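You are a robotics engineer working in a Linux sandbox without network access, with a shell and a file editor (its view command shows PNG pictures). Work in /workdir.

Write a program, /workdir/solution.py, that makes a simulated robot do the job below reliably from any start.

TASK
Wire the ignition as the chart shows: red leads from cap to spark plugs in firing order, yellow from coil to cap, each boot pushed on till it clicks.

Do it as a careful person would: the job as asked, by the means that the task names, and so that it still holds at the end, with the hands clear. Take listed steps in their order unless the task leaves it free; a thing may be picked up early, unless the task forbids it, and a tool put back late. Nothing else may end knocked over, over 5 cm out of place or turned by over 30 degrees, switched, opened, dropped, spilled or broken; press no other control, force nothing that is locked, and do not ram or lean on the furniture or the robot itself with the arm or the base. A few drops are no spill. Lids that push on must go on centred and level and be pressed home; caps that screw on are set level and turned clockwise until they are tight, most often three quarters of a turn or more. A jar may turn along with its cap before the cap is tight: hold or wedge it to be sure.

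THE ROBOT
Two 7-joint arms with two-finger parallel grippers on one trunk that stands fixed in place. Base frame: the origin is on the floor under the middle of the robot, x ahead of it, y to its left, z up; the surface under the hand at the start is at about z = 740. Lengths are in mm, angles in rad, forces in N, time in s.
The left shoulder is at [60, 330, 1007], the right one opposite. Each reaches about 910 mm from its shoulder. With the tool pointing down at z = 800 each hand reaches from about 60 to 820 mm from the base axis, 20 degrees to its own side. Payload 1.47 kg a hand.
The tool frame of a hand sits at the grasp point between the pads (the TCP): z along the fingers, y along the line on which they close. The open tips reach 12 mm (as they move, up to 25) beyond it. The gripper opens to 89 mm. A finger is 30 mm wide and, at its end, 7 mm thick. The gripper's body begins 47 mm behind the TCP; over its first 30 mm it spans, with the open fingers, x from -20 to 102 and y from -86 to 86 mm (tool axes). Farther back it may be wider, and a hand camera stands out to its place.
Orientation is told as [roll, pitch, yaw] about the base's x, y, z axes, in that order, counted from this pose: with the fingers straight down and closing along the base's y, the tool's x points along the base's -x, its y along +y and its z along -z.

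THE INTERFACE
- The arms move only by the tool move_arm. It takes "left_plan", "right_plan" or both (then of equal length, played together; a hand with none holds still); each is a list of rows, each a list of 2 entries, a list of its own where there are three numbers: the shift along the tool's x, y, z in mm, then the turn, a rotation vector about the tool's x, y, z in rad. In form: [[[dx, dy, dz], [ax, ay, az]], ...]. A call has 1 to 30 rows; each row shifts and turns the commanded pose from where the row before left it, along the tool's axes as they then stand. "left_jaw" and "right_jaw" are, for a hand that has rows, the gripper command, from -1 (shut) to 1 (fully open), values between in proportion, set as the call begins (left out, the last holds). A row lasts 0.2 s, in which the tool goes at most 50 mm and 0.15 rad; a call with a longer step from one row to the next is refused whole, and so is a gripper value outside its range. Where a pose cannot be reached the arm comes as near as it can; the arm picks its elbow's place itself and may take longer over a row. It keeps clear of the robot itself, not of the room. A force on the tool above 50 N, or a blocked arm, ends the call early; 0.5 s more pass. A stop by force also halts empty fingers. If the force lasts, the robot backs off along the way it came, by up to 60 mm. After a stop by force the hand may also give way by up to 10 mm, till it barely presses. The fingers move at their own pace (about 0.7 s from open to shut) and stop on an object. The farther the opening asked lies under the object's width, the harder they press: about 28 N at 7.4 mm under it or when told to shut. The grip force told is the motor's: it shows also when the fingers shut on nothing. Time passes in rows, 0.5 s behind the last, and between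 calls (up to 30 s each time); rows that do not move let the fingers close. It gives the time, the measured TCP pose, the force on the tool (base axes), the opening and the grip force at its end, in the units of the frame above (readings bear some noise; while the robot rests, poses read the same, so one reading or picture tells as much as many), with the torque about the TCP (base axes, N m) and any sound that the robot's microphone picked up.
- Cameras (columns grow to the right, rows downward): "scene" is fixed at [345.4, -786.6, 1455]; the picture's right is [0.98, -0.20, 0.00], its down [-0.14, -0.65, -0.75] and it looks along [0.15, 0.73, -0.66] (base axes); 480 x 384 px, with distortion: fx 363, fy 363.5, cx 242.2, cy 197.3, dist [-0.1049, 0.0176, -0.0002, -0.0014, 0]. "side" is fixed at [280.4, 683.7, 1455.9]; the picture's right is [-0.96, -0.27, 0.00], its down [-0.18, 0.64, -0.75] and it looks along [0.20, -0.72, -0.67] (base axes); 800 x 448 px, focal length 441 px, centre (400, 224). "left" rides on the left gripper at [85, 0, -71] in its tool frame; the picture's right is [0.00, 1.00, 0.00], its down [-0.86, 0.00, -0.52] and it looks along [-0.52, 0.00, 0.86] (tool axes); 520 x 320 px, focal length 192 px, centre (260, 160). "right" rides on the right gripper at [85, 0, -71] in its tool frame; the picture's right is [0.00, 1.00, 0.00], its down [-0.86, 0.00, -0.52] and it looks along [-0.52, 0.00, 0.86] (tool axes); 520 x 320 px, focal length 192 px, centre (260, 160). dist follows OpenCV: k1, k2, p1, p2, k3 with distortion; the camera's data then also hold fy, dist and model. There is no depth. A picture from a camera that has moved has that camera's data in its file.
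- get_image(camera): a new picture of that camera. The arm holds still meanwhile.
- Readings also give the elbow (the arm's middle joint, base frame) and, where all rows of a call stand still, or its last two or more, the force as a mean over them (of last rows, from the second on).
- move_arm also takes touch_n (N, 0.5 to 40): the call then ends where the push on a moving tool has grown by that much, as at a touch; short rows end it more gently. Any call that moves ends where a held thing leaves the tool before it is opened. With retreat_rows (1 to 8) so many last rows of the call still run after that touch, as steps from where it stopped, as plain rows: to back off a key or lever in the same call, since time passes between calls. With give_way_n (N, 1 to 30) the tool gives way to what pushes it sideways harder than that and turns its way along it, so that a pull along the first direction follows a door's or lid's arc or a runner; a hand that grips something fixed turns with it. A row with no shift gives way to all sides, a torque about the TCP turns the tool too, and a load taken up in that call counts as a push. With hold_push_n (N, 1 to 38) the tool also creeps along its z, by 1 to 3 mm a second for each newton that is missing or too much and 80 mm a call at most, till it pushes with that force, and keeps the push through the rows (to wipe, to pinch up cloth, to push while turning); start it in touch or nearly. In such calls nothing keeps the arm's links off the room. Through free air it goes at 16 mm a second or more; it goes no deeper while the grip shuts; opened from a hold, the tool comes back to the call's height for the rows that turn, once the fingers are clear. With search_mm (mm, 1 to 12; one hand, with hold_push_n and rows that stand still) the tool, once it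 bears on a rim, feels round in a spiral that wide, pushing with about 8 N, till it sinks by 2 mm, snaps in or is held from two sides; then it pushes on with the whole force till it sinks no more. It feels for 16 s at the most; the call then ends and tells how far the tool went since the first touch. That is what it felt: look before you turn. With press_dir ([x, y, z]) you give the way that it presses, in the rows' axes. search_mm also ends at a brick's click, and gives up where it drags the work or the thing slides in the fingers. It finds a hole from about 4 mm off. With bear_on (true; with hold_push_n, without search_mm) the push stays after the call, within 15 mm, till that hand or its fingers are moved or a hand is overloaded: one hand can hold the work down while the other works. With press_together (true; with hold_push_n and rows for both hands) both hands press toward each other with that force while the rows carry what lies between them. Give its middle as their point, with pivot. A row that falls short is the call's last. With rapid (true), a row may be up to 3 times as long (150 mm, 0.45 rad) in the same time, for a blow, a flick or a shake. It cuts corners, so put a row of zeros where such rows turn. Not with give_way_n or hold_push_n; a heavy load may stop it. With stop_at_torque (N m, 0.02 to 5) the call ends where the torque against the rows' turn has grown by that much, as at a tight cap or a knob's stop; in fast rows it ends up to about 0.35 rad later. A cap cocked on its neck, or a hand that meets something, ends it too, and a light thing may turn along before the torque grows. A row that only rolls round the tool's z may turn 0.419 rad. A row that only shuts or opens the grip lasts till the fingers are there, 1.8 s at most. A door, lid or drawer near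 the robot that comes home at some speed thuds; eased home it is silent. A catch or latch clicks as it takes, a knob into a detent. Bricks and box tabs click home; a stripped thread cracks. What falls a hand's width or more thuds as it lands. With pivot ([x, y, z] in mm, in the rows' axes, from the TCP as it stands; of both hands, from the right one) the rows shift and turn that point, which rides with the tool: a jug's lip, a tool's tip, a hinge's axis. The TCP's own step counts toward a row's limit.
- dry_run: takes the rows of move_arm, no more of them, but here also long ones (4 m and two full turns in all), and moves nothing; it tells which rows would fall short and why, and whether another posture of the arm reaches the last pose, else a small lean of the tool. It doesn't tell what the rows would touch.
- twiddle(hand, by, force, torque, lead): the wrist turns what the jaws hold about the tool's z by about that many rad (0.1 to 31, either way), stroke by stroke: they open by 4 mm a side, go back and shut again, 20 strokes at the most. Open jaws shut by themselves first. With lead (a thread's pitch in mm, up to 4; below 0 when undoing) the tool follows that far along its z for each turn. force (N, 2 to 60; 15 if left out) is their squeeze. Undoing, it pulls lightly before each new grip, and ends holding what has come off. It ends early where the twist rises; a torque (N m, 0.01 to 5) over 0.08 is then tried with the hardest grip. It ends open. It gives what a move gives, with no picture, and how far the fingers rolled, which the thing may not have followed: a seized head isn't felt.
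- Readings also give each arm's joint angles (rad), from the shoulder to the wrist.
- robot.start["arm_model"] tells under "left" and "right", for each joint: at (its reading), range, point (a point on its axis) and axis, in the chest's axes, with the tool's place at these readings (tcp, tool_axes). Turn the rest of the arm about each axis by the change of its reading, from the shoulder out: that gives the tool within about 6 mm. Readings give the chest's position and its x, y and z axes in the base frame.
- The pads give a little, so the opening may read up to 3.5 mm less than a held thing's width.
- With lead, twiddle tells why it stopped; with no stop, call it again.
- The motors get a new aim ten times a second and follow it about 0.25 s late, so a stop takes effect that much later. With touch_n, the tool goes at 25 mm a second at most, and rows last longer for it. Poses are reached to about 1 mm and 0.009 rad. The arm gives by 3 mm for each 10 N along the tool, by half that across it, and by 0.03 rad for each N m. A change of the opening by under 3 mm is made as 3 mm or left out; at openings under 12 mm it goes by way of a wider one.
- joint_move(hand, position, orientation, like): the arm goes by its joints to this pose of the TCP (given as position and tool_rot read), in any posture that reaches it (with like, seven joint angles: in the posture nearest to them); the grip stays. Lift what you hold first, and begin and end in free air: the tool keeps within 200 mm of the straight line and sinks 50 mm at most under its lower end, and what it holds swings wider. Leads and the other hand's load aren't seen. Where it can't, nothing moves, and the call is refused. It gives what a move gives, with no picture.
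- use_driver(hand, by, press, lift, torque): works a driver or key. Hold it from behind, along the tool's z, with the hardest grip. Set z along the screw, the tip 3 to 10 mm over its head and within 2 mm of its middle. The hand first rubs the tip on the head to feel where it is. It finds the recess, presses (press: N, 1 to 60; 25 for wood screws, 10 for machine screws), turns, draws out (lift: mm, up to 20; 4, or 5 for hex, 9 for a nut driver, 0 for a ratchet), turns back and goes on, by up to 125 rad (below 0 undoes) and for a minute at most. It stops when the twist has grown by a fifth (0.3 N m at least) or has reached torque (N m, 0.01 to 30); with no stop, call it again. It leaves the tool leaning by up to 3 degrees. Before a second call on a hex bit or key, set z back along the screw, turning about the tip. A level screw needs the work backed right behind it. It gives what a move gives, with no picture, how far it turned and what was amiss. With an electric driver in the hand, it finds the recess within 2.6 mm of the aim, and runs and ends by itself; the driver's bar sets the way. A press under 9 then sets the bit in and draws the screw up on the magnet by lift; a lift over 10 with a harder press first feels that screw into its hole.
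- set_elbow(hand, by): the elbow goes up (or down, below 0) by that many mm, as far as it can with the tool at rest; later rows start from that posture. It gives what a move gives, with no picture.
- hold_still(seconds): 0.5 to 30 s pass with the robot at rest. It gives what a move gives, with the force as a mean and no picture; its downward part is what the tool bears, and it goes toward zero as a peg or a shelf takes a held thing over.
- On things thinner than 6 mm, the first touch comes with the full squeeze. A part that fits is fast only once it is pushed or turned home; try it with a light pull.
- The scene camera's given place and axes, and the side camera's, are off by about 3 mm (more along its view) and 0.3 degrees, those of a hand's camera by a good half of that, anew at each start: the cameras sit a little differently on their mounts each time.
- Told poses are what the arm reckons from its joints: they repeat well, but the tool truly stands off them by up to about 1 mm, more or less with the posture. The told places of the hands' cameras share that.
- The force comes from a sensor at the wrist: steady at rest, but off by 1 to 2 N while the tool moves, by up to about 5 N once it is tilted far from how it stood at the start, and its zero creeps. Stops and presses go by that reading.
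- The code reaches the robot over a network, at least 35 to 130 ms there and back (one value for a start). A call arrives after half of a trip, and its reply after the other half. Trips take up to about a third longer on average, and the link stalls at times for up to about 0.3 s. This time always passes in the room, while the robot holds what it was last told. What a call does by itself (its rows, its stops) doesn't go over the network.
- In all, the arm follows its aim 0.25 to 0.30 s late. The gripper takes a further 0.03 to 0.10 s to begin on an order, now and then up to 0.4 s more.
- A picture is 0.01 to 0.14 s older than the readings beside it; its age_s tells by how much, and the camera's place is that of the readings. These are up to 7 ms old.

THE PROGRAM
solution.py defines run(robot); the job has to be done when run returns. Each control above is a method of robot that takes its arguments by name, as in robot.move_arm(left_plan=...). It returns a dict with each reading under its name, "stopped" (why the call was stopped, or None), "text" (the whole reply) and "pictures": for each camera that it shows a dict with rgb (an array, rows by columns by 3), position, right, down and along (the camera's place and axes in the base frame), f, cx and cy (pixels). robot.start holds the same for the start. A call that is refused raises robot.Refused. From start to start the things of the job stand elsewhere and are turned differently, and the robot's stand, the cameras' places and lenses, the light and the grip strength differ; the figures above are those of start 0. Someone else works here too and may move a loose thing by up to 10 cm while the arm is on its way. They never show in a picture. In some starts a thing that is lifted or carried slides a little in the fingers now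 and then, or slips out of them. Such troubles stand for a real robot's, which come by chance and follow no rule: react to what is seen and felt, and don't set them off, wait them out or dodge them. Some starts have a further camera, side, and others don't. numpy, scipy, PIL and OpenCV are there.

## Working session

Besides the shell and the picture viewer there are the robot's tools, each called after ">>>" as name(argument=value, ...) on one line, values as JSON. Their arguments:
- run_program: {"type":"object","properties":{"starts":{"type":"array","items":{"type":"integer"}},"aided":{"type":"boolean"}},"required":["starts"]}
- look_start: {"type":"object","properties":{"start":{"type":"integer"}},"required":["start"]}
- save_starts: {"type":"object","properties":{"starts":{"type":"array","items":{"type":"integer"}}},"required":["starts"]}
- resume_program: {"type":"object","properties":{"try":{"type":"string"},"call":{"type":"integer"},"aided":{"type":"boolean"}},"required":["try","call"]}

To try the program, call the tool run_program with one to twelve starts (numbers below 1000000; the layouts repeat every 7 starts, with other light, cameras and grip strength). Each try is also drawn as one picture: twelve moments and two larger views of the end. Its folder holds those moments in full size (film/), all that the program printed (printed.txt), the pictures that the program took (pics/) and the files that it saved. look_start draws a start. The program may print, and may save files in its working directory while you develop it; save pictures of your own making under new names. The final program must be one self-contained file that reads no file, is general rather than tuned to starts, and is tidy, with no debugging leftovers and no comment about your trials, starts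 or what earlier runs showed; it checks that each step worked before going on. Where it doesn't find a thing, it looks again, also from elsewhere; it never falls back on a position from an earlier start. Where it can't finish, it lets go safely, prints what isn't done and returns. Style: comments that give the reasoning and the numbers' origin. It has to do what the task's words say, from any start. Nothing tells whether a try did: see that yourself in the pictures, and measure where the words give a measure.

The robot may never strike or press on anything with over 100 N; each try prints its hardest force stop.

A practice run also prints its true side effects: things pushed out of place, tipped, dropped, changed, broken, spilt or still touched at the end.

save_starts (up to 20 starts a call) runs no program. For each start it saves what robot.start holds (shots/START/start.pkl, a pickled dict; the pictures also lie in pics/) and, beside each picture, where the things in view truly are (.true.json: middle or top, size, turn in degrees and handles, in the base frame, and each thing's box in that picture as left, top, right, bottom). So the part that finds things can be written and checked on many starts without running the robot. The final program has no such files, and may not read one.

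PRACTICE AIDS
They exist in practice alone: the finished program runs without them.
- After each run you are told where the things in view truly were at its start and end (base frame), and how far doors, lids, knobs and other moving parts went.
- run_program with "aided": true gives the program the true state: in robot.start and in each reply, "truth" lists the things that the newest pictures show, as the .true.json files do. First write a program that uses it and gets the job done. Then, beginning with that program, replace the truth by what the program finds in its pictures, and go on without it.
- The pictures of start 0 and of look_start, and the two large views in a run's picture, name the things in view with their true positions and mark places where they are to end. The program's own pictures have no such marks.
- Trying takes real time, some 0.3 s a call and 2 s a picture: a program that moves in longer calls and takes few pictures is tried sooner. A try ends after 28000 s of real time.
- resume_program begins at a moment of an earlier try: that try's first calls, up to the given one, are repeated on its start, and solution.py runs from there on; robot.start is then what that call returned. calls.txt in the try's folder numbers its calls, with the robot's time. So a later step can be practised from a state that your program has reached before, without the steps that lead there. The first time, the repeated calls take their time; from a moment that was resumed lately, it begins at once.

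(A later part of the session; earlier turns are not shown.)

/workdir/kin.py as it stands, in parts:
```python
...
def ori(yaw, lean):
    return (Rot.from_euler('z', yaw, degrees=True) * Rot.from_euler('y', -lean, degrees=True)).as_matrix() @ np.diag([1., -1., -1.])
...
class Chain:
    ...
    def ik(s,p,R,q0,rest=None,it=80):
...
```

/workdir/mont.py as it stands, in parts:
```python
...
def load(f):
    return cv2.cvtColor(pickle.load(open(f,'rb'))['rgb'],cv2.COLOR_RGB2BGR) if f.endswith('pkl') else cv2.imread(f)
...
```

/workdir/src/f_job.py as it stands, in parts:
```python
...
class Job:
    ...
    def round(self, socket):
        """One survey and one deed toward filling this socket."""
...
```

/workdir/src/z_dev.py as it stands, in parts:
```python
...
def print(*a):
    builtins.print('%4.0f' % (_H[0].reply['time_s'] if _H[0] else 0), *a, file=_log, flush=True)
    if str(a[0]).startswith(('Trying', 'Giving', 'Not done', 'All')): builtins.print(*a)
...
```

```bash
cd /workdir && cat src/f_job.py; cat bed.py
```

```text
# ---------------------------------------------------------------------------------- the job

def parked(hand):
    """Out of the other hand's way and over nothing."""
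    return make_pose((330, 420 * SIDE[hand], 1000), 0, 30)


def other_hand(hand):
    return 'right' if hand == 'left' else 'left'


class Job:
    MAX_ROUNDS = 60         # ten boots and a few drags, with ample room for second tries
    PATIENCE = 8            # drags in a row, after which any lead that can be gripped will do
    STAND_OFF = 70.0        # the carried boot is checked this far before its terminal

    def __init__(self, robot):
        self.hands = Hands(robot)
        self.panel = self.table = None
        self.sockets, self.leads = [], []
        self.free_end = {}              # socket -> where the boot meant for it was last seen
        self.drags = 0                  # since the last boot went on
        self.failures = 0               # in a row; they vary the viewpoint and the choices

    # ------------------------------------------------------------------ looking

    def find_panel(self):
        """Spots the panel from above, then fits it in two close pictures from each hand."""
        hands = self.hands
        for x, y, lean in ((370, 170, 42), (400, 260, 48), (340, 120, 34), (420, 330, 38)):
            hands.move_both({hand: [make_pose((x, y * side, 1090), 0, lean)] for hand, side in SIDE.items()}, gap=OPEN)
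            far = [hands.view(hand) for hand in SIDE]
            guess = spot_panel(far)
            if guess is None:
                continue
            self.table, views = find_table(far), []
            # Before the coil and the cap for the left hand, before the plugs for the right.
            for hand, ys in (('left', (65, -15)), ('right', (-115, -195))):
                hands.move(other_hand(hand), parked(other_hand(hand)))
                pictures = []
                for spot, lean in (((-105, ys[0], 175), 45), ((-90, ys[1], 115), 60)):
                    hands.move(hand, make_pose(guess.world(spot), guess.yaw, lean))
                    pictures.append(hands.picture(hand))
                hands.side_shift[hand] = camera_side_shift(pictures)
                views += [View(picture, hands.side_shift[hand]) for picture in pictures]
                hands.shift(hand, 110 * UP)
            self.panel = fit_panel(guess, views)
            if self.panel is not None:
                self.panel.origin[2] = TABLE_Z          # it stands on the table; the fit's height was slack only
                self.sockets = self.panel.sockets()
                return
        raise Trouble('the trainer was not found')

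    def survey(self):
        """Looks down on the whole table with both hands; after a failure, from somewhere else."""
        x, y = ((355, 170), (375, 260), (340, 130), (385, 210))[self.failures % 4]
        self.hands.move_both({hand: [make_pose((x, y * side, 1090), 0, 22)] for hand, side in SIDE.items()}, gap=OPEN)
        scene = Scene([self.hands.view(hand) for hand in SIDE], self.panel, self.sockets, self.table)
        loose = {colour: sum(s.colour == colour and not s.filled and not s.mate.filled for s in self.sockets) // 2
                 for colour in CABLE_LENGTH}
        found = scene.find_leads(loose, self.leads)
        self.leads = [lead for lead in found if len(lead.boots) == 2]
        lone = sorted((lead for lead in found if len(lead.boots) == 1), key=lambda lead: lead.cost)

        # A lead with one end seated shows as a lone boot: the one nearest to where that boot last lay.
        for socket in self.sockets:
            fitting = [lead for lead in lone if (lead.colour, lead.boots[0].kind) == (socket.colour, socket.boot)]
            if socket.mate.filled and not socket.filled and fitting:
                last = self.free_end.get(socket)
                lead = min(fitting, key=lambda lead: lead.cost + (0 if last is None else np.linalg.norm(lead.boots[0].middle - last) / 10))
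                lead.anchor, self.free_end[socket] = socket.mate, lead.boots[0].middle
                self.leads.append(lead)
                lone.remove(lead)
        # Any loose lead that is still missing has one end out of sight.
        for colour, count in loose.items():
            missing = count - sum(lead.colour == colour and lead.anchor is None for lead in self.leads)
            self.leads += [lead for lead in lone if lead.colour == colour][:missing]
        return Planner(scene, self.leads, self.panel, self.sockets)

    def look_again(self, grip, lead, hand):
        """The grip as a close picture shows it. The lead may have been moved since the survey."""
        scene = Scene([self.hands.view(hand)], self.panel, self.sockets, self.table)
        if grip.boot is None:
            steps = grid(np.arange(-6, 6.1, 0.5), [-10.0, -5, 0, 5, 10])
            lines = (grip.spot + steps[:, :1] * heading(grip.yaw + 90))[:, None] + heading(grip.yaw + steps[:, 1:]) * np.arange(-16, 17, 4)[:, None]
            cover = scene.sample(lines)[lead.colour].mean(1)
            if cover.max() < 0.7:
                raise Trouble('the cable is no longer where it was')
            across, turn = steps[cover > 0.95 * cover.max()].mean(0)
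            return Grip(grip.spot + across * heading(grip.yaw + 90), grip.yaw + turn, grip.lean)
        old = grip.boot
        boot = scene.fit_boot(old.kind, old.middle, old.yaw, reach=8.0)
        if boot.fit < min(0.3, 0.8 * old.fit) or boot.cable[lead.colour] < 0.4 * old.cable[lead.colour]:
            raise Trouble('the boot is no longer where it was')
        along = (grip.spot - old.middle) @ heading(old.yaw)
        return Grip(boot.middle + along * heading(boot.yaw), grip.yaw + wrap(boot.yaw - old.yaw), grip.lean, boot, grip.slanted)

    def mouth_ahead(self, hand, grip):
        """How far ahead of the TCP the held boot's mouth shows, if its axis is still at the grip's height."""
        view, pose = self.hands.view(hand), self.hands.pose(hand)
        top = TABLE_Z + 2 * BOOT_RADIUS[grip.boot.kind] - grip.pose[2]
        places = grid(np.arange(20, 80, 0.25), np.linspace(-3, 3, 5))
        line = pose[:3] + top * UP + places[:, :1] * heading(pose[3]) + places[:, 1:] * heading(pose[3] + 90)
        brightness = np.minimum(view.at(view.rgb, line)[:, 0], 0.9).reshape(-1, 5).mean(1)
        edge = np.argmax(np.convolve(brightness, [1] * 8 + [-1] * 8, 'valid')) + 7.5
        return 20 + 0.25 * edge

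    # ------------------------------------------------------------------ handling

    def take(self, hand, grip, lead):
        """Looks closely, comes down round the lead and shuts the fingers. Gives the grip as made."""
        hands = self.hands
        if not hands.move_both({hand: [grip.lookout], other_hand(hand): [parked(other_hand(hand))]}, gap=OPEN):
            raise Trouble('the arm was stopped on its way')
        grip = self.look_again(grip, lead, hand)
        if not hands.move(hand, grip.route[1], grip.above(24.0), step=30.0):
            raise Trouble('the arm was stopped on its way down')
        hands.move(hand, grip.pose, step=5.0, touch_n=8)
        if hands.pose(hand)[2] > grip.pose[2] + 2.5:
            hands.move(hand, grip.route[1])
            raise Trouble('a finger landed on something')
        hands.set_gap(hand, 0)
        # The rubber gives: a boot reads 13 to 19 mm, a cable about 5.
        if not (10 < hands.gap(hand) < 21.5 if grip.boot else 2 < hands.gap(hand) < 9):
            hands.set_gap(hand, OPEN)
            hands.move(hand, grip.route[1])
            raise Trouble('the fingers did not shut on the lead alone')
        return grip

    def let_go(self, hand):
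        self.hands.set_gap(hand, OPEN)
        self.hands.shift(hand, 140 * UP)

    def drag(self, hand, grip, lead, goal, turn):
        grip = self.take(hand, grip, lead)
        arrived = self.hands.move(hand, *drag_route(self.hands.pose(hand), goal - grip.spot, turn), step=20.0)
        self.let_go(hand)
        if not arrived:
            raise Trouble('the drag was cut short: ' + self.hands.reply['stopped'].__str__())

    def carry_route(self, pose, grip, socket, ahead):
        """From the grip at this pose up, round to the socket's line, and down to STAND_OFF before it."""
        rise = socket.tip[2] - TABLE_Z - BOOT_RADIUS[socket.boot] - 0.7
        place = socket.tip - (ahead + self.STAND_OFF) * self.panel.axes[0]
        stand = make_pose((*place[:2], pose[2] + rise), self.panel.yaw, grip.lean)
        high = max(stand[2], TABLE_Z + 130)         # over the loops of the finished leads
        lifted = pose + (stand - pose) * 0.15
        return [moved(lifted, (high - lifted[2]) * UP), moved(stand, (high - stand[2]) * UP), stand]

    def plug(self, hand, grip, lead, socket):
        hands = self.hands
        grip = self.take(hand, grip, lead)
        start = hands.pose(hand)
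        if not hands.shift(hand, 30 * UP, step=12.0):
            raise Trouble('the boot was lost as it was lifted')
        ahead = self.mouth_ahead(hand, grip)
        expected = (grip.boot.mouth - start[:3]) @ heading(start[3])
        route = self.carry_route(start, grip, socket, expected)
        if not hands.move(hand, *route, step=25.0):
            raise Trouble('the boot was lost on the way')
        later = self.mouth_ahead(hand, grip)
        print('   ahead', round(expected, 1), ahead, later, hands.gap(hand))
        if not self.push_on(hand, socket, moved(route[-1], self.STAND_OFF * self.panel.axes[0])):
            hands.move(hand, *route[::-1], moved(start, 30 * UP), step=25.0)
            hands.move(hand, moved(start, 2 * UP), step=6.0, touch_n=6)
            self.let_go(hand)
            raise Trouble(f'the boot did not go on the {socket.name}')
        socket.filled = True
        self.free_end[socket.mate] = next((boot.middle for boot in lead.boots if np.linalg.norm(boot.middle - grip.boot.middle) > 60), None)
        hands.set_gap(hand, OPEN)
        out = moved(hands.pose(hand), -30 * tool_axes(hands.pose(hand))[:, 2])
        hands.move(hand, out, moved(out, 70 * UP - 40 * self.panel.axes[0]), step=25.0)

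    def push_on(self, hand, socket, mouth_at_tip):
        """Pushes the held boot on till it clicks. A first, light push tells the bore from the rim."""
        hands, inward, depth = self.hands, self.panel.axes[0], BOOT_DEPTH[socket.boot]
        for across, up in ((0, 0), (0, 3), (0, -3), (3, 0), (-3, 0), (0, 6), (0, -6)):
            aim = moved(mouth_at_tip, across * self.panel.axes[1] + up * UP)
            if not hands.move(hand, moved(aim, -10 * inward), step=20.0):
                return False
            sounds = len(hands.heard)
            hands.move(hand, moved(aim, (depth + 6) * inward), step=5.0, touch_n=8)
            sunk = (hands.pose(hand) - aim)[:3] @ inward
            print('   sunk', round(sunk, 1), (hands.pose(hand) - aim).round(1), hands.reply[hand + '_wrist_force'], hands.heard[sounds:])
            if sunk > depth / 2:
                for force in (16, 26):      # the catch takes about 14 N
                    if not any('snap' in sound for sound in hands.heard[sounds:]):
                        hands.shift(hand, 14 * inward, step=4.0, touch_n=force)
                        print('   push', (hands.pose(hand) - aim).round(1), hands.reply[hand + '_wrist_force'], hands.heard[sounds:])
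                if any('snap' in sound for sound in hands.heard[sounds:]):
                    return True
            hands.move(hand, moved(aim, -10 * inward), step=8.0)
        return False

    # ------------------------------------------------------------------ choosing

    def hand_for(self, route, first):
        """A hand that reaches all of these poses, or None."""
        return next((hand for hand in (first, other_hand(first)) if self.hands.can_reach(hand, route)), None)

    def try_drag(self, planner, leads, wanted=None):
        """Makes the most useful drag of one of these leads that can be made, if there is one."""
        stuck = [boot for boot in wanted.boots if not planner.is_free(work_grip(boot), wanted)] if wanted else []
        options = [option for lead in leads for option in planner.drags(lead, wanted, stuck)]
        for gain, lead, grip, goal, turn in sorted(options, key=lambda option: -option[0]):
            if gain < 8:
                break
            route = [grip.pose] + drag_route(grip.pose, goal - grip.spot, turn)
            route.append(moved(route[-1], 140 * UP))
            hand = not planner.hits_panel(route) and self.hand_for(grip.route + route, 'left' if grip.spot[1] + goal[1] > 0 else 'right')
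            if hand:
                print('drag', hand, lead.colour, lead is wanted, round(gain), grip.spot.round(), round(grip.yaw), grip.lean, grip.boot and grip.boot.kind, goal, round(turn))
                self.drags += 1
                self.drag(hand, grip, lead, goal, turn)
                return True
        return False

    def try_plug(self, planner, socket, lead):
        """Takes this lead's boot to the socket, if it can be gripped; of two alike, the one nearer by."""
        for boot in sorted(lead.boots, key=lambda boot: np.linalg.norm(boot.middle - socket.tip)):
            grip = work_grip(boot)
            if boot.kind == socket.boot and planner.is_free(grip, lead):
                route = self.carry_route(grip.pose, grip, socket, 40.0)
                route.append(moved(route[-1], (self.STAND_OFF + 40) * self.panel.axes[0]))
                hand = self.hand_for(grip.route + route, 'right' if socket.boot == 'long' else 'left')
                if hand:
                    print('plug', hand, socket.name, boot.middle.round(), round(boot.yaw))
                    self.plug(hand, grip, lead, socket)
                    self.drags = 0
                    return True
        return False

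    def try_to_free(self, planner, wanted):
        """Drags the wanted lead, or one that lies in the way of its boots."""
        near = [lead for lead in self.leads if lead is wanted or any(
            np.linalg.norm(planner.body(lead) - boot.middle, axis=1).min() < 45 for boot in wanted.boots)]
        return self.try_drag(planner, near, wanted)

    def round(self, socket):
        """One survey and one deed toward filling this socket."""
        planner = self.survey()
        if socket.mate.filled:
            lead = next((lead for lead in self.leads if lead.anchor is socket.mate), None)
            if lead is None:
                raise Trouble(f'the boot for the {socket.name} is not to be seen')
            if not (self.try_plug(planner, socket, lead) or self.try_to_free(planner, lead)):
                raise Trouble(f'the boot for the {socket.name} cannot be gripped')
            return

        # The lead nearest the panel goes first, so that loops come to hang over as few others as may be.
        loose = [lead for lead in self.leads if lead.anchor is None]
        choices = sorted((lead for lead in loose if lead.colour == socket.colour), key=lambda lead: -lead.path[:, 0].mean())
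        if self.drags < self.PATIENCE:
            buried = [lead for lead in loose if planner.would_be_buried(lead)]
            if choices and buried and self.try_drag(planner, buried, choices[0]):
                return
            for lead in choices:
                if self.try_plug(planner, socket, lead) if planner.is_ready(lead) else self.try_to_free(planner, lead):
                    return
        if not (any(self.try_plug(planner, socket, lead) for lead in choices if len(lead.boots) == 2)
                or any(self.try_to_free(planner, lead) for lead in choices)):
            raise Trouble(f'no lead for the {socket.name} can be gripped')

    def work(self):
        self.find_panel()
        for _ in range(self.MAX_ROUNDS):
            socket = next((socket for socket in self.sockets if not socket.filled), None)
            if socket is None:
                return
            try:
                self.round(socket)
                self.failures = 0
            except Trouble as trouble:
                print('Trying again:', trouble)
                self.failures += 1
                if self.failures > 5:
                    raise
                self.clear_hands()
        raise Trouble('too many tries')

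    def clear_hands(self):
        for hand in SIDE:
            if self.hands.pose(hand)[2] < TABLE_Z + 160:
                self.let_go(hand)


def run(robot):
    job = Job(robot)
    try:
        job.work()
    except Trouble as trouble:
        print('Giving up:', trouble)
    job.clear_hands()
    job.hands.move_both({hand: [parked(hand)] for hand in SIDE})
    for socket in job.sockets:
        if not socket.filled:
            print('Not done: no boot on the', socket.name)
import dev
from dev import *
import sys,builtins
DS=8.
class W:
    def __init__(s,col,a,b,rng):
        s.col=col;s.kinds=['short','long' if col=='red' else 'short']
        s.n0,s.n1=5,(8 if col=='red' else 5);N=int(round(CABLE_LENGTH[col]/DS))+s.n0+s.n1+1
        d=unit(np.array(b,float)-a);t=(np.arange(N)-N/2)*DS
        s.p=(np.array(a)+b)/2+t[:,None]*d+(4*np.sin(t/45+rng.uniform(0,6)))[:,None]*[d[1],-d[0]];s.seat=[None,None]
    def boot(s,i):
        q=s.p if i==0 else s.p[::-1];n=(s.n0,s.n1)[i];y=float(yaw_of(q[0]-q[n]));k=s.kinds[i]
        return Boot(k,np.r_[q[n],749]+heading(y)*BOOT_LENGTH[k]/2,y,.5,{})
    def drag(s,spot,goal,turn):
        N=len(s.p);i=int(np.clip(np.argmin(np.linalg.norm(s.p-spot[:2],axis=1)),1,N-2));idx=[i-1,i+1]
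        fixed=[j for e,js in((0,[0,4]),(1,[N-1,N-5])) if s.seat[e] for j in js]
        D=np.diff(np.eye(N),2,axis=0);k=np.full(N-2,1500.);k[:s.n0]*=50;k[-s.n1:]*=50
        w=np.ones(N);w[:s.n0]=3;w[-s.n1:]=3;K=D.T@(k[:,None]*D)
        p0=s.p[idx]-spot[:2];M=int(max(np.linalg.norm((goal-spot)[:2])/5,abs(turn)/3))+1;pf=s.p[fixed].copy()
        for m in range(1,M+1):
            a=np.radians(turn*m/M);tg=spot[:2]+(goal-spot)[:2]*m/M+p0@np.array([[np.cos(a),np.sin(a)],[-np.sin(a),np.cos(a)]])
            ww=w.copy();ref=s.p.copy();ww[idx]=1e5;ref[idx]=tg;ww[fixed]=1e5;ref[fixed]=pf
            e=np.diff(s.p,axis=0);u=unit(e);C=np.zeros((N-1,N,2));C[np.arange(N-1),np.arange(1,N)]=u;C[np.arange(N-1),np.arange(N-1)]=-u;C=C.reshape(N-1,-1)
            H=np.kron(np.diag(ww)+K,np.eye(2))+3e4*C.T@C
            s.p=np.linalg.solve(H,(ww[:,None]*ref).ravel()+3e4*C.T@np.full(N-1,DS)).reshape(N,2)
            s.p[:,0]=np.where(abs(s.p[:,1]+50)<262,np.minimum(s.p[:,0],640),s.p[:,0])
REAL=[[(526,305,530,-227),(548,152,433,-368),(324,315,314,-218),(379,132,373,-401),(611,302,545,-65)],[(526,354,562,-177),(380,127,399,-408),(320,304,324,-228),(630,281,488,-230),(502,201,541,-171)],[(363,165,361,-370),(337,333,317,-201),(384,290,439,-241),(449,138,556,-375),(574,263,471,-96)],[(318,272,322,-260),(464,250,463,-283),(385,170,369,-362),(572,163,554,-370),(517,111,539,-262)],[(574,300,456,-215),(404,106,427,-426),(343,382,338,-147),(404,272,558,-234),(465,230,581,-120)],[(320,187,329,-346),(415,176,436,-355),(372,163,365,-369),(448,125,598,-381),(496,296,596,-61)],[(397,168,400,-361),(375,304,322,-225),(554,118,521,-410),(425,294,421,-238),(570,329,624,-39)]]
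def world(seed):
    r=np.random.default_rng(seed);U=r.uniform
    if seed<7: E=REAL[seed]
    else:
        E=[]
        for (x0,x1),(y0,y1),an,h in(((318,350),(-80,120),4,265),((360,415),(-160,-90),4,265),((410,545),(-90,90),16,265),((480,565),(-145,30),17,265),((520,600),(-80,145),18,187)):
            while 1:
                c=np.array([U(x0,x1),U(y0,y1)]);d=heading(90+U(-an,an))[:2]*h;e=(*(c+d),*(c-d))
                if min(e[0],e[2])>312 and max(e[0],e[2])<630 and all(abs(e[i]-o[i])>20 or abs(e[i+1]-o[i+1])>60 for o in E for i in(0,2)):break
            E.append(e)
    return [W('red' if i<4 else 'yellow',e[:2],e[2:],r) for i,e in enumerate(E)]
class FS:
    table=(290,-640,536);far=768
    def __init__(s,loops): s.t=cKDTree(np.vstack(loops+[np.full((1,2),1e4)]))
    def sample(s,P):
        r=(s.t.query(P[...,:2],distance_upper_bound=6)[0]<5)*1.;return {'red':r,'yellow':r*0,'dark':r*0}
class FH:
    def can_reach(s,h,r): return True
def pic(ws,txt):
    im=np.full((210,620,3),200,'u1');px=lambda p:(int((570-p[1])/2),int((690-p[0])/2))
    cv2.line(im,px((290,600)),px((290,-700)),(0,0,0))
    for lo,hi in Panel.SOLIDS: cv2.rectangle(im,px(lo[:2]+[560,25]),px(hi[:2]+[560,25]),(120,120,120),-1)
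    for w in ws:
        cv2.polylines(im,[np.array([px(p) for p in w.p])],False,(0,0,220) if w.col=='red' else (0,180,220),2)
        for i in(0,1): b=w.boot(i);cv2.line(im,px(b.rear),px(b.mouth),(40,40,40),7)
    cv2.putText(im,txt,(5,15),0,.45,(0,0,0));return im
def play(seed,verbose=False):
    ws=world(seed);J=Job.__new__(Job);J.hands=FH();P=J.panel=Panel(560,25,0,740,22);J.sockets=P.sockets();J.table=FS.table;J.free_end={};J.drags=0;J.failures=0
    log=[];ims=[];dev.print=lambda *a:log.append(' '.join(map(str,a)))
    def survey():
        J.leads=[];loops=[]
        for w in ws:
            if all(w.seat): loops.append(w.p);continue
            path=np.c_[w.p,np.full(len(w.p),745)][w.n0:-w.n1];fr=[i for i in(0,1) if not w.seat[i]]
            l=Lead(w.col,[w.boot(i) for i in fr],path[::-1] if fr==[1] else path,1.,w.seat[0] or w.seat[1]);l.w=w;l.fr=fr;J.leads.append(l)
        if verbose: ims.append(pic(ws,log[-1][:70] if log else ''))
        return Planner(FS(loops),J.leads,P,J.sockets)
    def drag(h,g,l,goal,turn): l.w.drag(g.spot,goal,turn)
    def plug(h,g,l,s):
        l.w.drag(g.spot,s.tip-[70,0,0],float(wrap(-g.yaw)));l.w.drag(s.tip-[70,0,0],s.tip-[10,0,0],0);s.filled=True;l.w.seat[l.fr[l.boots.index(g.boot)]]=s
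    J.survey,J.drag,J.plug=survey,drag,plug;res='ok'
    for n in range(45):
        s=next((s for s in J.sockets if not s.filled),None)
        if s is None:break
        try: J.round(s)
        except Trouble as t: res=str(t);break
        if any(not 292<w.boot(i).middle[0] or abs(w.boot(i).middle[1]+50)>605 for w in ws for i in(0,1)): res='OFF EDGE';survey();break
    else: res='LOOP'
    if verbose: mont(ims[:24],'v/a.png',3)
    return seed,res,sum(x.startswith('drag') for x in log)
if __name__=='__main__':
    if len(sys.argv)==2: builtins.print(play(int(sys.argv[1]),True))
    else:
        from multiprocessing import Pool
        R=Pool(2).map(play,range(int(sys.argv[1]),int(sys.argv[2])),1)
        builtins.print('drags',[r[2] for r in R],np.mean([r[2] for r in R]));builtins.print([r for r in R if r[1]!='ok'])
```

```bash
cd /workdir && cat dev.py sv.py mont.py t3.py t4.py mk.sh; ls runs/009_start2 runs/009_start2/pics | head -80; cat runs/009_start2/log.txt | head -150
```

```text
import glob,pickle,json,sys,time,os
exec(''.join(open(f).read() for f in sorted(glob.glob('/workdir/src/[a-y]_*.py'))))
from mont import mont
np.set_printoptions(precision=1,suppress=True,linewidth=160)
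def pk(k,n): return pickle.load(open(f'/workdir/runs/008_start{k}/{n}.pkl','rb'))
def png(f):
    p=json.load(open(f[:-4]+'.json'));p['rgb']=cv2.imread(f)[...,::-1].copy();return p
def show(view,s=3,crop=None):
    im=np.clip(view.rgb[...,::-1]*150,0,255).astype('u1');return cv2.resize(im,None,fx=s,fy=s,interpolation=cv2.INTER_CUBIC)
def dots(im,view,P,s=3,col=(0,255,0),r=2):
    u,v=view.project(np.asarray(P).reshape(-1,3))
    for a,b in zip(u,v): cv2.circle(im,(int(round((a+.5)*s-.5)),int(round((b+.5)*s-.5))),r,col,-1)
def setup(k):
    sh={h:camera_side_shift([pk(k,'p0_'+h),pk(k,'p1_'+h)]) for h in('left','right')}
    return sh
def draw(scene,leads,s=1.0):
    xs,ys=np.arange(680,270,-1/s),np.arange(600,-680,-1/s)
    P=grid(xs,ys,[TABLE_Z+6]).reshape(len(xs),len(ys),3);ims=[];w=[]
    for v in scene.views:
        ims.append(v.at(v.rgb,P));w.append((v.sees(P)*(0.02+(v.at(v.maps,P)[...,3]>.5))/np.linalg.norm(P-v.position,axis=-1)**12)[...,None])
    im=sum(a*b for a,b in zip(ims,w))/(sum(w)+1e-60);im=np.clip(im[...,::-1]*160,0,255).astype('u1').copy()
    im[~scene.sample(P)['seen']]//=2
    px=lambda p:(int((600-p[1])*s),int((680-p[0])*s))
    C=[(255,0,0),(0,255,0),(255,255,0),(255,0,255),(255,255,255),(0,128,255),(0,0,0)]
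    for i,l in enumerate(leads):
        c=C[i%7]
        for p in l.path[::2]: cv2.circle(im,px(p),1,c,-1)
        for b in l.boots:
            cv2.line(im,px(b.rear),px(b.mouth),c,1);cv2.circle(im,px(b.mouth),3,c,1)
            cv2.putText(im,b.kind[0].upper()+'%.2f'%b.fit,px(b.middle+[14,25,0]),0,.4,c)
        cv2.putText(im,'%s%.0f'%(l.colour[0],l.cost),px(l.path[len(l.path)//3]+[6,0,0]),0,.45,c)
    return im
import sys,glob
from mont import mont
d=glob.glob(f'runs/{sys.argv[1]}*')[0] if '_' in sys.argv[1] else sorted(glob.glob(f'runs/{sys.argv[1]}*'))[0]
fs=sorted(glob.glob(d+'/s[0-9][0-9].jpg'))
if len(sys.argv)>2: fs=[f for f in fs if int(f[-6:-4]) in eval(sys.argv[2])]
import cv2
mont([cv2.imread(f)[:,30:800] for f in fs],'v/a.png',2 if len(fs)<=8 else 3,1 if len(fs)<=8 else .8)
import sys,cv2,numpy as np,pickle
def load(f):
    return cv2.cvtColor(pickle.load(open(f,'rb'))['rgb'],cv2.COLOR_RGB2BGR) if f.endswith('pkl') else cv2.imread(f)
def mont(fs,out,cols=3,s=1,crop=None,rot=False):
    ims=[]
    for f in fs:
        im=load(f) if isinstance(f,str) else f
        if crop: im=im[crop[1]:crop[3],crop[0]:crop[2]]
        if rot: im=im[::-1,::-1]
        im=cv2.resize(im,None,fx=s,fy=s,interpolation=cv2.INTER_CUBIC)
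        if isinstance(f,str): cv2.putText(im,f.split('/')[-1][:-4],(3,14),0,0.5,(0,255,255),1)
        ims.append(im)
    h=max(i.shape[0] for i in ims);w=max(i.shape[1] for i in ims)
    ims=[cv2.copyMakeBorder(i,0,h-i.shape[0],0,w-i.shape[1],0) for i in ims]
    while len(ims)%cols: ims.append(ims[0]*0)
    cv2.imwrite(out,np.vstack([np.hstack(ims[i:i+cols]) for i in range(0,len(ims),cols)]))
if __name__=='__main__':
    mont(sys.argv[4:],sys.argv[1],int(sys.argv[2]),float(sys.argv[3]))
from dev import *
ims=[]
for k in range(12):
    sh=setup(k);P=Panel(559.5,25,0,740,22)
    V=[View(pk(k,'survey_'+h),sh[h]) for h in sh]
    t=time.time();tab=find_table([View(pk(k,'first_'+h),sh[h]) for h in sh]);S=Scene(V,P,P.sockets(),tab);L=S.find_leads({'red':4,'yellow':1});t=time.time()-t
    T=pk(k,'survey_right')['truth']+pk(k,'survey_left')['truth']
    err=[];bad=0
    for l in L:
        for b in l.boots:
            q=min((x for x in T if 'boot' in x['name']),key=lambda x:np.linalg.norm(x['centre']-b.middle));e=b.middle-q['centre'];err.append(e);bad+=q['name'].split()[0]!=b.kind
        if len(l.boots)==2:
            d=min(min(np.linalg.norm(l.boots[0].rear-x['corners'][i])+np.linalg.norm(l.boots[1].rear-x['corners'][1-i]) for i in(0,1)) for x in T if 'lead' in x['name']);bad+=d>25
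    print(k,np.array(tab),'n',[len(l.boots) for l in L],'bad',bad,'cost',np.array([l.cost for l in L]),'len',[int(np.linalg.norm(np.diff(np.vstack([l.path,l.boots[-1].rear])[:,:2],axis=0),axis=1).sum()) for l in L],'maxerr',abs(np.array(err)).max(0),'%.1fs'%t)
    ims.append(draw(S,L,.75))
mont(ims[8:],'v/a.png',2)
from dev import *
class FH:
    def can_reach(s,h,r): return True
for k in range(7):
    sh=setup(k);P=Panel(559.5,25,0,740,22)
    V=[View(pk(k,'survey_'+h),sh[h]) for h in sh]
    J=Job.__new__(Job);J.hands=FH();J.panel=P;J.sockets=P.sockets();J.table=(290,-640,536);J.free_end={};J.drags=0
    S=Scene(V,P,J.sockets,J.table);J.leads=S.find_leads({'red':4,'yellow':1})
    t=time.time();pl=Planner(S,J.leads,P,J.sockets);J.survey=lambda:pl;J.drag=lambda *a:0;J.plug=lambda *a:0
    print(k,' | '.join(l.colour[0]+' '.join('%s(%.0f,%.0f)'%(b.kind[0].upper(),*b.middle[:2]) for b in l.boots)+' b%d r%d'%(pl.would_be_buried(l),pl.is_ready(l)) for l in J.leads),len(pl.loops))
    J.round(J.sockets[0]);print('%.1f'%(time.time()-t))
#!/bin/sh
cd /workdir; if [ "$1" = final ]; then cat src/[a-y]_*.py > solution.py; else cat src/[a-z]_*.py > solution.py; fi; python3 -m py_compile solution.py && wc -l solution.py
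runs/009_start2:
calls.txt
film
film.png
log.txt
pics
printed.txt
s01.jpg
s02.jpg
s03.jpg
s04.jpg
s05.jpg
s06.jpg
s07.jpg
s08.jpg
s09.jpg
s10.jpg
s11.jpg
s12.jpg
s13.jpg
s14.jpg
s15.jpg
s16.jpg
solution.py

runs/009_start2/pics:
000_left.json
000_left.png
000_right.json
000_right.png
000_scene.json
000_scene.png
000_side.json
000_side.png
004_left.json
004_left.png
005_right.json
005_right.png
009_left.json
009_left.png
011_left.json
011_left.png
016_right.json
016_right.png
019_right.json
019_right.png
022_left.json
022_left.png
023_right.json
023_right.png
028_left.json
028_left.png
038_left.json
038_left.png
039_right.json
039_right.png
043_right.json
043_right.png
053_left.json
053_left.png
054_right.json
054_right.png
058_right.json
058_right.png
068_left.json
068_left.png
069_right.json
069_right.png
073_right.json
073_right.png
083_left.json
083_left.png
084_right.json
084_right.png
087_left.json
087_left.png
093_left.json
093_left.png
096_left.json
096_left.png
  26 panel [558.4  24.6 740. ] -0.11 22.0 (np.float64(290.0), np.float64(-646.0), np.float64(536.0)) {'left': np.float64(0.2809573361082436), 'right': np.float64(1.1238293444329024)}
  29 SURVEY 1 r1 S(336,333,84) L(318,-200,-91) | r1 L(362,-370,-92) S(361,165,86) | r1 S(384,290,90) L(440,-241,-84) | r2 S(449,138,119) L(555,-374,-94) | y3 S(573,262,73) S(472,-96,-110)
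  29 drag left yellow 174 [574. 266. 750.] 73 0.0 short [510. 374. 740.] 12
  49 SURVEY 2 r-7 L(317,-200,-91) S(337,333,88) | r-7 S(362,166,89) L(361,-370,-89) | r-6 S(384,290,90) L(439,-241,-84) | r2 S(470,149,108) L(578,-373,-90) | y3 S(509,372,86) S(501,-0,-91)
  49 drag right red 199 [ 578. -377.  749.] -90 0.0 long [ 474. -386.  740.] 0
  69 SURVEY 3 r-7 L(317,-200,-91) S(337,334,84) | r-7 S(384,290,92) L(439,-241,-84) | r-7 L(360,-370,-87) S(362,165,90) | y-5 S(507,369,84) S(491,-4,-95) | r1 L(473,-387,-91) S(489,146,94)
  69 drag right red 169 [ 317. -204.  749.] -91 0.0 long [ 402. -326.  740.] 6
  89 SURVEY 4 r-7 S(362,166,91) L(361,-370,-90) | r-7 S(384,291,92) L(440,-240,-85) | r-6 L(473,-387,-89) S(489,147,96) | y-5 S(506,369,84) S(492,-3,-97) | r1 S(335,205,87) L(403,-324,-80)
  89 drag right red 60 [ 440. -244.  749.] -85 0.0 long [ 450. -326.  740.] 1
 107 SURVEY 5 r-7 S(336,205,92) L(404,-324,-82) | r-7 L(361,-370,-89) S(362,166,89) | r-7 L(473,-388,-92) S(489,147,92) | y-4 S(506,369,82) S(490,-3,-95) | r1 S(391,206,91) L(448,-326,-82)
 107 plug left cap tower for plug 4 [362. 166. 750.] 89
 118       held [ 18.4  -0.1 -17.9] tilt 90
 122       held [ 19.7   0.6 -17.5] tilt 90
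 122    ahead 40.8 38.625 39.125 13.5
 126    sunk 15.7 [15.7 -0.4 -0.6 -0.1 -0.4] [-0.1, 0.0, 0.0] []
 128       stop stopped in row 4 (left hand): the force on the tool changed by as much as was asked; the commanded pose now lies on the row's line, as far along as the tool got snap
 128    push [20.2  0.1 -1.5 -0.  -0. ] [5.2, -1.3, -3.7] ['snap']
 133 SURVEY 6 r-7 L(474,-387,-93) S(489,146,94) | r-7 L(448,-325,-84) S(391,207,91) | y-3 S(506,368,82) S(491,-2,-95) | r1 S(318,191,85) L(382,-335,-70) | r1 L(365,-384,-74)
 133 drag right red 102 [ 366. -388.  749.] -74 0.0 long [ 426. -386.  740.] -3
 150 SURVEY 7 r-7 S(489,147,93) L(474,-387,-94) | r-7 S(392,207,88) L(448,-326,-83) | y-3 S(506,368,82) S(491,-4,-94) | r29 L(436,-386,-70) S(333,192,89)
 150 Trying again: the boot for the plug 4 is not to be seen
 154 SURVEY 8 r-7 L(449,-325,-82) S(392,205,94) | r-7 S(489,146,94) L(474,-385,-93) | y-5 S(508,368,89) S(491,-5,-98) | r3 L(410,-336,-88) S(333,192,90) | r1 L(434,-384,-66)
 154 drag right red 108 [ 436. -388.  749.] -66 0.0 long [ 378. -406.  740.] -19
 172 SURVEY 9 r-7 L(415,-336,-85) S(339,194,95) | r-7 S(392,206,91) L(448,-325,-83) | r-7 S(489,147,92) L(474,-387,-91) | y-5 S(507,368,84) S(491,-3,-95) | r1 L(371,-406,-88)
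 172 plug right plug 4 [ 371. -406.  749.] -88
 182       held [  9.4  -0.1 -20.9] tilt 90
 188       held [  9.3   0.3 -21.9] tilt 90
 188    ahead 42.6 39.625 38.625 17.7
 192    sunk 37.3 [37.3  0.3 -1.9  0.1 -0.1] [0.7, 1.4, -3.3] []
 194       stop stopped in row 4 (right hand): the force on the tool changed by as much as was asked; the commanded pose now lies on the row's line, as far along as the tool got snap
 194    push [42.6  0.1 -2.1 -0.   0. ] [8.2, 3.4, -6.4] ['snap']
 200 SURVEY 10 r-7 L(413,-337,-86) S(337,193,96) | r-7 S(489,147,94) L(473,-387,-93) | r-6 S(392,207,89) L(448,-326,-84) | y-3 S(507,368,86) S(491,-3,-96)
 200 plug left cap tower for plug 2 [392. 207. 750.] 89
 212       held [ 18.2  -0.2 -17.4] tilt 90
 216       held [ 18.    0.6 -17.5] tilt 90
 216    ahead 40.4 38.625 38.375 13.3
 219    sunk 14.8 [14.8  0.4 -0.9 -0.2 -0.2] [-1.1, 0.4, -2.2] []
 221       stop stopped in row 4 (left hand): the force on the tool changed by as much as was asked; the commanded pose now lies on the row's line, as far along as the tool got snap
 221    push [20.7  0.4 -0.8 -0.  -0.2] [6.0, -0.6, -5.7] ['snap']
 227 SURVEY 11 r-7 L(416,-336,-86) S(339,193,98) | r-6 S(489,147,94) L(473,-387,-93) | y3 S(507,368,86) | r0 L(448,-354,-74) | r33 S(493,-6,-113)
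 227 Trying again: the boot for the plug 2 cannot be gripped
 230 SURVEY 12 r-7 L(416,-336,-84) S(337,192,94) | r-6 S(489,148,93) L(474,-385,-94) | y5 S(491,-5,-95) S(508,367,90) | r1 L(448,-352,-74)
 230 Trying again: the boot for the plug 2 cannot be gripped
 233 SURVEY 13 r-7 L(414,-337,-82) S(338,193,94) | r-7 S(490,147,95) L(475,-388,-94) | y-4 S(507,369,85) S(492,-2,-97) | r1 L(448,-354,-75)
 233 Trying again: the boot for the plug 2 cannot be gripped
 236 SURVEY 14 r-7 S(339,193,98) L(415,-337,-83) | r-6 S(489,147,94) L(473,-386,-93) | y-3 S(506,368,85) S(491,-5,-96) | r1 L(448,-353,-74)
 236 Trying again: the boot for the plug 2 cannot be gripped
 239 SURVEY 15 r-7 L(415,-337,-86) S(338,193,95) | r-7 S(489,147,94) L(474,-387,-94) | y-2 S(507,369,85) S(491,-4,-95) | r1 L(449,-354,-74)
 239 Trying again: the boot for the plug 2 cannot be gripped
 242 SURVEY 16 r-7 S(337,192,92) L(416,-336,-84) | r-6 S(489,147,94) L(474,-385,-96) | y-3 S(507,368,88) S(491,-4,-96) | r1 L(448,-352,-74)
 242 Trying again: the boot for the plug 2 cannot be gripped
 242 Giving up: the boot for the plug 2 cannot be gripped
 246 Not done: no boot on the plug 2
 246 Not done: no boot on the cap's middle tower
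 246 Not done: no boot on the cap tower for plug 3
 246 Not done: no boot on the plug 3
 246 Not done: no boot on the cap tower for plug 1
 246 Not done: no boot on the plug 1
 246 Not done: no boot on the coil
```

View /workdir/start0/pics/000_side.png

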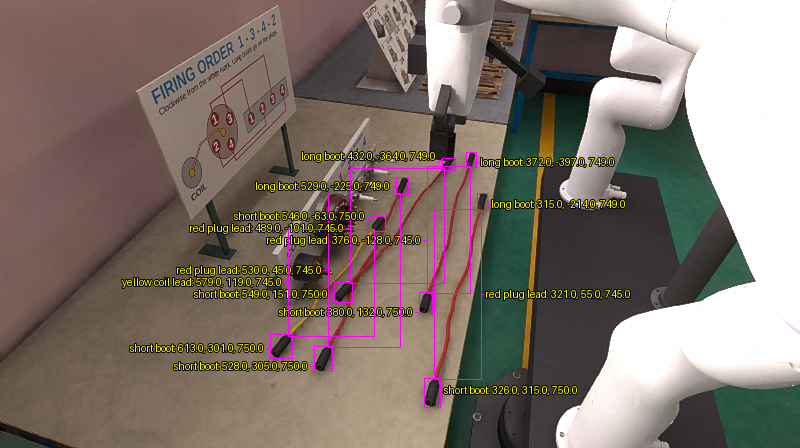

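```bash
cd /workdir && python3 sv.py 009 '[1,3,5,6,8,9,10,11]'
```

```text
(no output)
```

View /workdir/v/a.png

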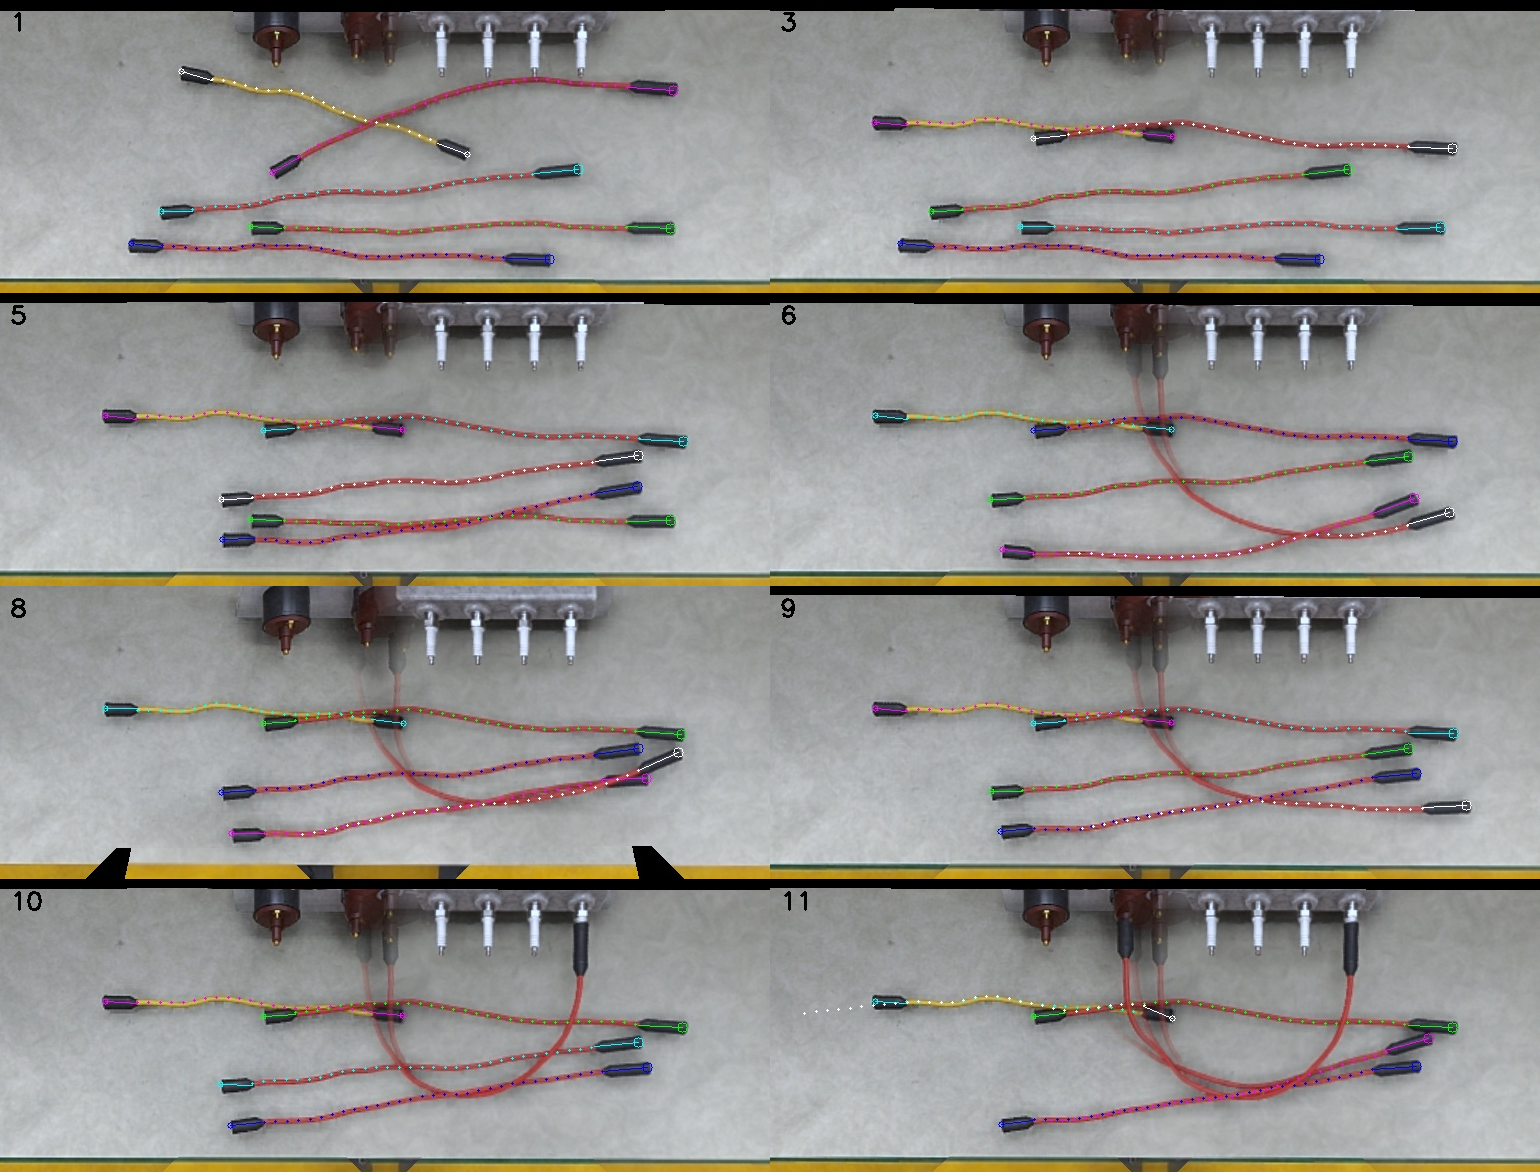

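```bash
cd /workdir && cat kin.py; python3 - <<'E'
import pickle,numpy as np
s=pickle.load(open('shots/0/start.pkl','rb'))
for h in('left','right'):
    m=s['arm_model'][h]
    print(h,[ (np.round(j['at'],2),np.round(j['range'],2).tolist()) for j in (m['joints'] if 'joints' in m else m)][:7])
E
cat runs/009_start2/calls.txt | sed -n '60,100p' | cut -c1-170
```

```text
import numpy as np,pickle
from scipy.spatial.transform import Rotation as Rot
def ori(yaw, lean):
    return (Rot.from_euler('z', yaw, degrees=True) * Rot.from_euler('y', -lean, degrees=True)).as_matrix() @ np.diag([1., -1., -1.])
def turn(a,t):
    K=np.array([[0,-a[2],a[1]],[a[2],0,-a[0]],[-a[1],a[0],0]]);return np.eye(3)+np.sin(t)*K+(1-np.cos(t))*K@K
class Chain:
    def __init__(s,m):
        s.at=np.array(m['at']);s.lim=np.array(m['range']);s.P=np.array(m['point'])+[0,0,1007];A=np.array(m['axis']);s.A=A/np.linalg.norm(A,axis=1)[:,None]
        s.t=np.array(m['tcp'])+[0,0,1007];s.R=np.array(m['tool_axes']).T
    def fk(s,q):
        R=np.eye(3);t=np.zeros(3);P=[];A=[]
        for i in range(7):
            p=R@s.P[i]+t;a=R@s.A[i];P.append(p);A.append(a)
            Q=turn(a,q[i]-s.at[i]);R=Q@R;t=Q@(t-p)+p
        return R@s.t+t,R@s.R,np.array(P),np.array(A)
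    def ik(s,p,R,q0,rest=None,it=80):
        q=np.array(q0,float);rest=q.copy() if rest is None else rest
        for k in range(it):
            x,Q,P,A=s.fk(q)
            e=np.r_[(p-x)/300,Rot.from_matrix(R@Q.T).as_rotvec()]
            J=np.vstack([np.cross(A,x-P).T/300,A.T])
            Ji=J.T@np.linalg.inv(J@J.T+1e-3*np.eye(6))
            dq=Ji@e+(0.2 if k<it-15 else 0)*(np.eye(7)-np.linalg.pinv(J)@J)@(rest-q)
            q=np.clip(q+dq*min(1,0.4/max(abs(dq).max(),1e-9)),s.lim[:,0]+.05,s.lim[:,1]-.05)
        return q,np.linalg.norm(e)*300,P,np.linalg.svd(J)[1][-1]
if __name__=='__main__':
    np.set_printoptions(precision=2,suppress=True,linewidth=160)
    M=pickle.load(open('shots/0/start.pkl','rb'))['arm_model']
    for h in ('right','left'):
        c=Chain(M[h]); print(h, c.fk(np.zeros(7))[2][[0,2,3,4,6]].round())
        rest=np.array([1.0,-0.3,-0.6,2.2,0,0.8,0.5])
        for p,y,l in [((330,300,770),90,55),((380,110,770),90,55),((550,300,770),90,55),((630,280,770),105,55),((320,-210,770),-90,55),((420,-420,770),-90,55),((560,-380,770),-90,55),((550,10,810),0,55),((550,60,880),0,55),((550,155,825),0,45),((530,-90,825),0,45),((530,-260,825),0,45),((450,0,850),0,55),((450,-200,850),0,45)]:
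            q,e,P,sv=c.ik(np.array(p),ori(y,l),rest)
            print(p,y,l,q,'err %.1f sv %.2f'%(e,sv),'elbow',P[3].round(),'wrist',P[5].round())
60 98.2 s move_arm
61 99.2 s move_arm
62 101.5 s move_arm
63 102.5 s move_arm
64 103.9 s move_arm
65 107.0 s move_arm
66 107.0 s get_image
67 107.2 s get_image
68 108.5 s dry_run
69 111.6 s move_arm
70 111.7 s get_image
71 113.9 s move_arm
72 115.5 s move_arm
73 116.6 s move_arm
74 117.8 s move_arm
75 117.9 s get_image
76 122.1 s move_arm
77 122.2 s get_image
78 123.7 s move_arm
79 125.9 s move_arm
80 127.5 s move_arm
81 128.9 s move_arm
82 130.7 s move_arm
83 132.9 s move_arm
84 133.0 s get_image
85 133.1 s get_image
86 134.7 s dry_run
87 137.3 s move_arm
88 137.4 s get_image
89 139.6 s move_arm
90 141.2 s move_arm
91 142.4 s move_arm
92 144.5 s move_arm
93 146.0 s move_arm
94 147.6 s move_arm
95 150.4 s move_arm
96 150.5 s get_image
97 150.6 s get_image
98 153.9 s move_arm
99 154.0 s get_image
100 154.1 s get_imageTraceback (most recent call last):
  File "<stdin>", line 5, in <module>
TypeError: string indices must be integers, not 'str'
```

```bash
cd /workdir && export OMP_NUM_THREADS=1 OPENBLAS_NUM_THREADS=1; cat > t5.py <<'E'
from kin import *
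np.set_printoptions(precision=2,suppress=True,linewidth=160)
M=pickle.load(open('shots/0/start.pkl','rb'))['arm_model']
for h in ('left','right'):
    c=Chain(M[h]);print(h,c.lim.tolist())
    sd=1 if h=='left' else -1
    rest=np.array([1.0,-0.3,-0.6,2.2,0,0.8,0.5])
    pts=[(345,490),(395,340),(530,190),(470,105),(332,105),(470,-100)] if h=='left' else [(332,-425),(470,-425),(560,-380),(470,-100),(332,105),(470,105)]
    for p in pts:
        for lean in (0,58 if p[1]>0 else 45):
            ok=[]
            q0,_,_,_=c.ik(np.array([*p,865.]),ori(0,lean),rest)
            for way in(-1,1):
                q=q0;last=None
                for y in range(0,200,15):
                    q,e,P,sv=c.ik(np.array([*p,765.]),ori(way*y,lean),q,rest,it=40)
                    if e>2 or P[3:,2].min()<800:break
                    last=way*y
                ok.append(last)
            print(' ',p,lean,ok)
E
python3 t5.py
```

```text
left [[-3.05433, 3.05433], [-2.02458, 2.05949], [-3.05433, 3.05433], [-0.05236, 3.15905], [-3.05433, 3.05433], [-1.65806, 3.10669], [-3.05433, 3.05433]]
  (345, 490) 0 [-180, 195]
  (345, 490) 58 [-195, 15]
  (395, 340) 0 [-165, 165]
  (395, 340) 58 [None, None]
  (530, 190) 0 [-195, 180]
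  (530, 190) 58 [-15, 135]
  (470, 105) 0 [-195, 165]
  (470, 105) 58 [-30, 165]
  (332, 105) 0 [-195, 135]
  (332, 105) 58 [-30, 195]
  (470, -100) 0 [-195, 135]
  (470, -100) 45 [-120, 75]
right [[-3.05433, 3.05433], [-2.02458, 2.05949], [-3.05433, 3.05433], [-0.05236, 3.15905], [-3.05433, 3.05433], [-1.65806, 3.10669], [-3.05433, 3.05433]]
  (332, -425) 0 [-180, 195]
  (332, -425) 45 [None, None]
  (470, -425) 0 [-195, 150]
  (470, -425) 45 [-195, 90]
  (560, -380) 0 [-195, 165]
  (560, -380) 45 [-195, 75]
  (470, -100) 0 [-165, 195]
  (470, -100) 45 [-150, 120]
  (332, 105) 0 [-135, 195]
  (332, 105) 58 [-75, 45]
  (470, 105) 0 [-135, 195]
  (470, 105) 58 [-60, 105]
```

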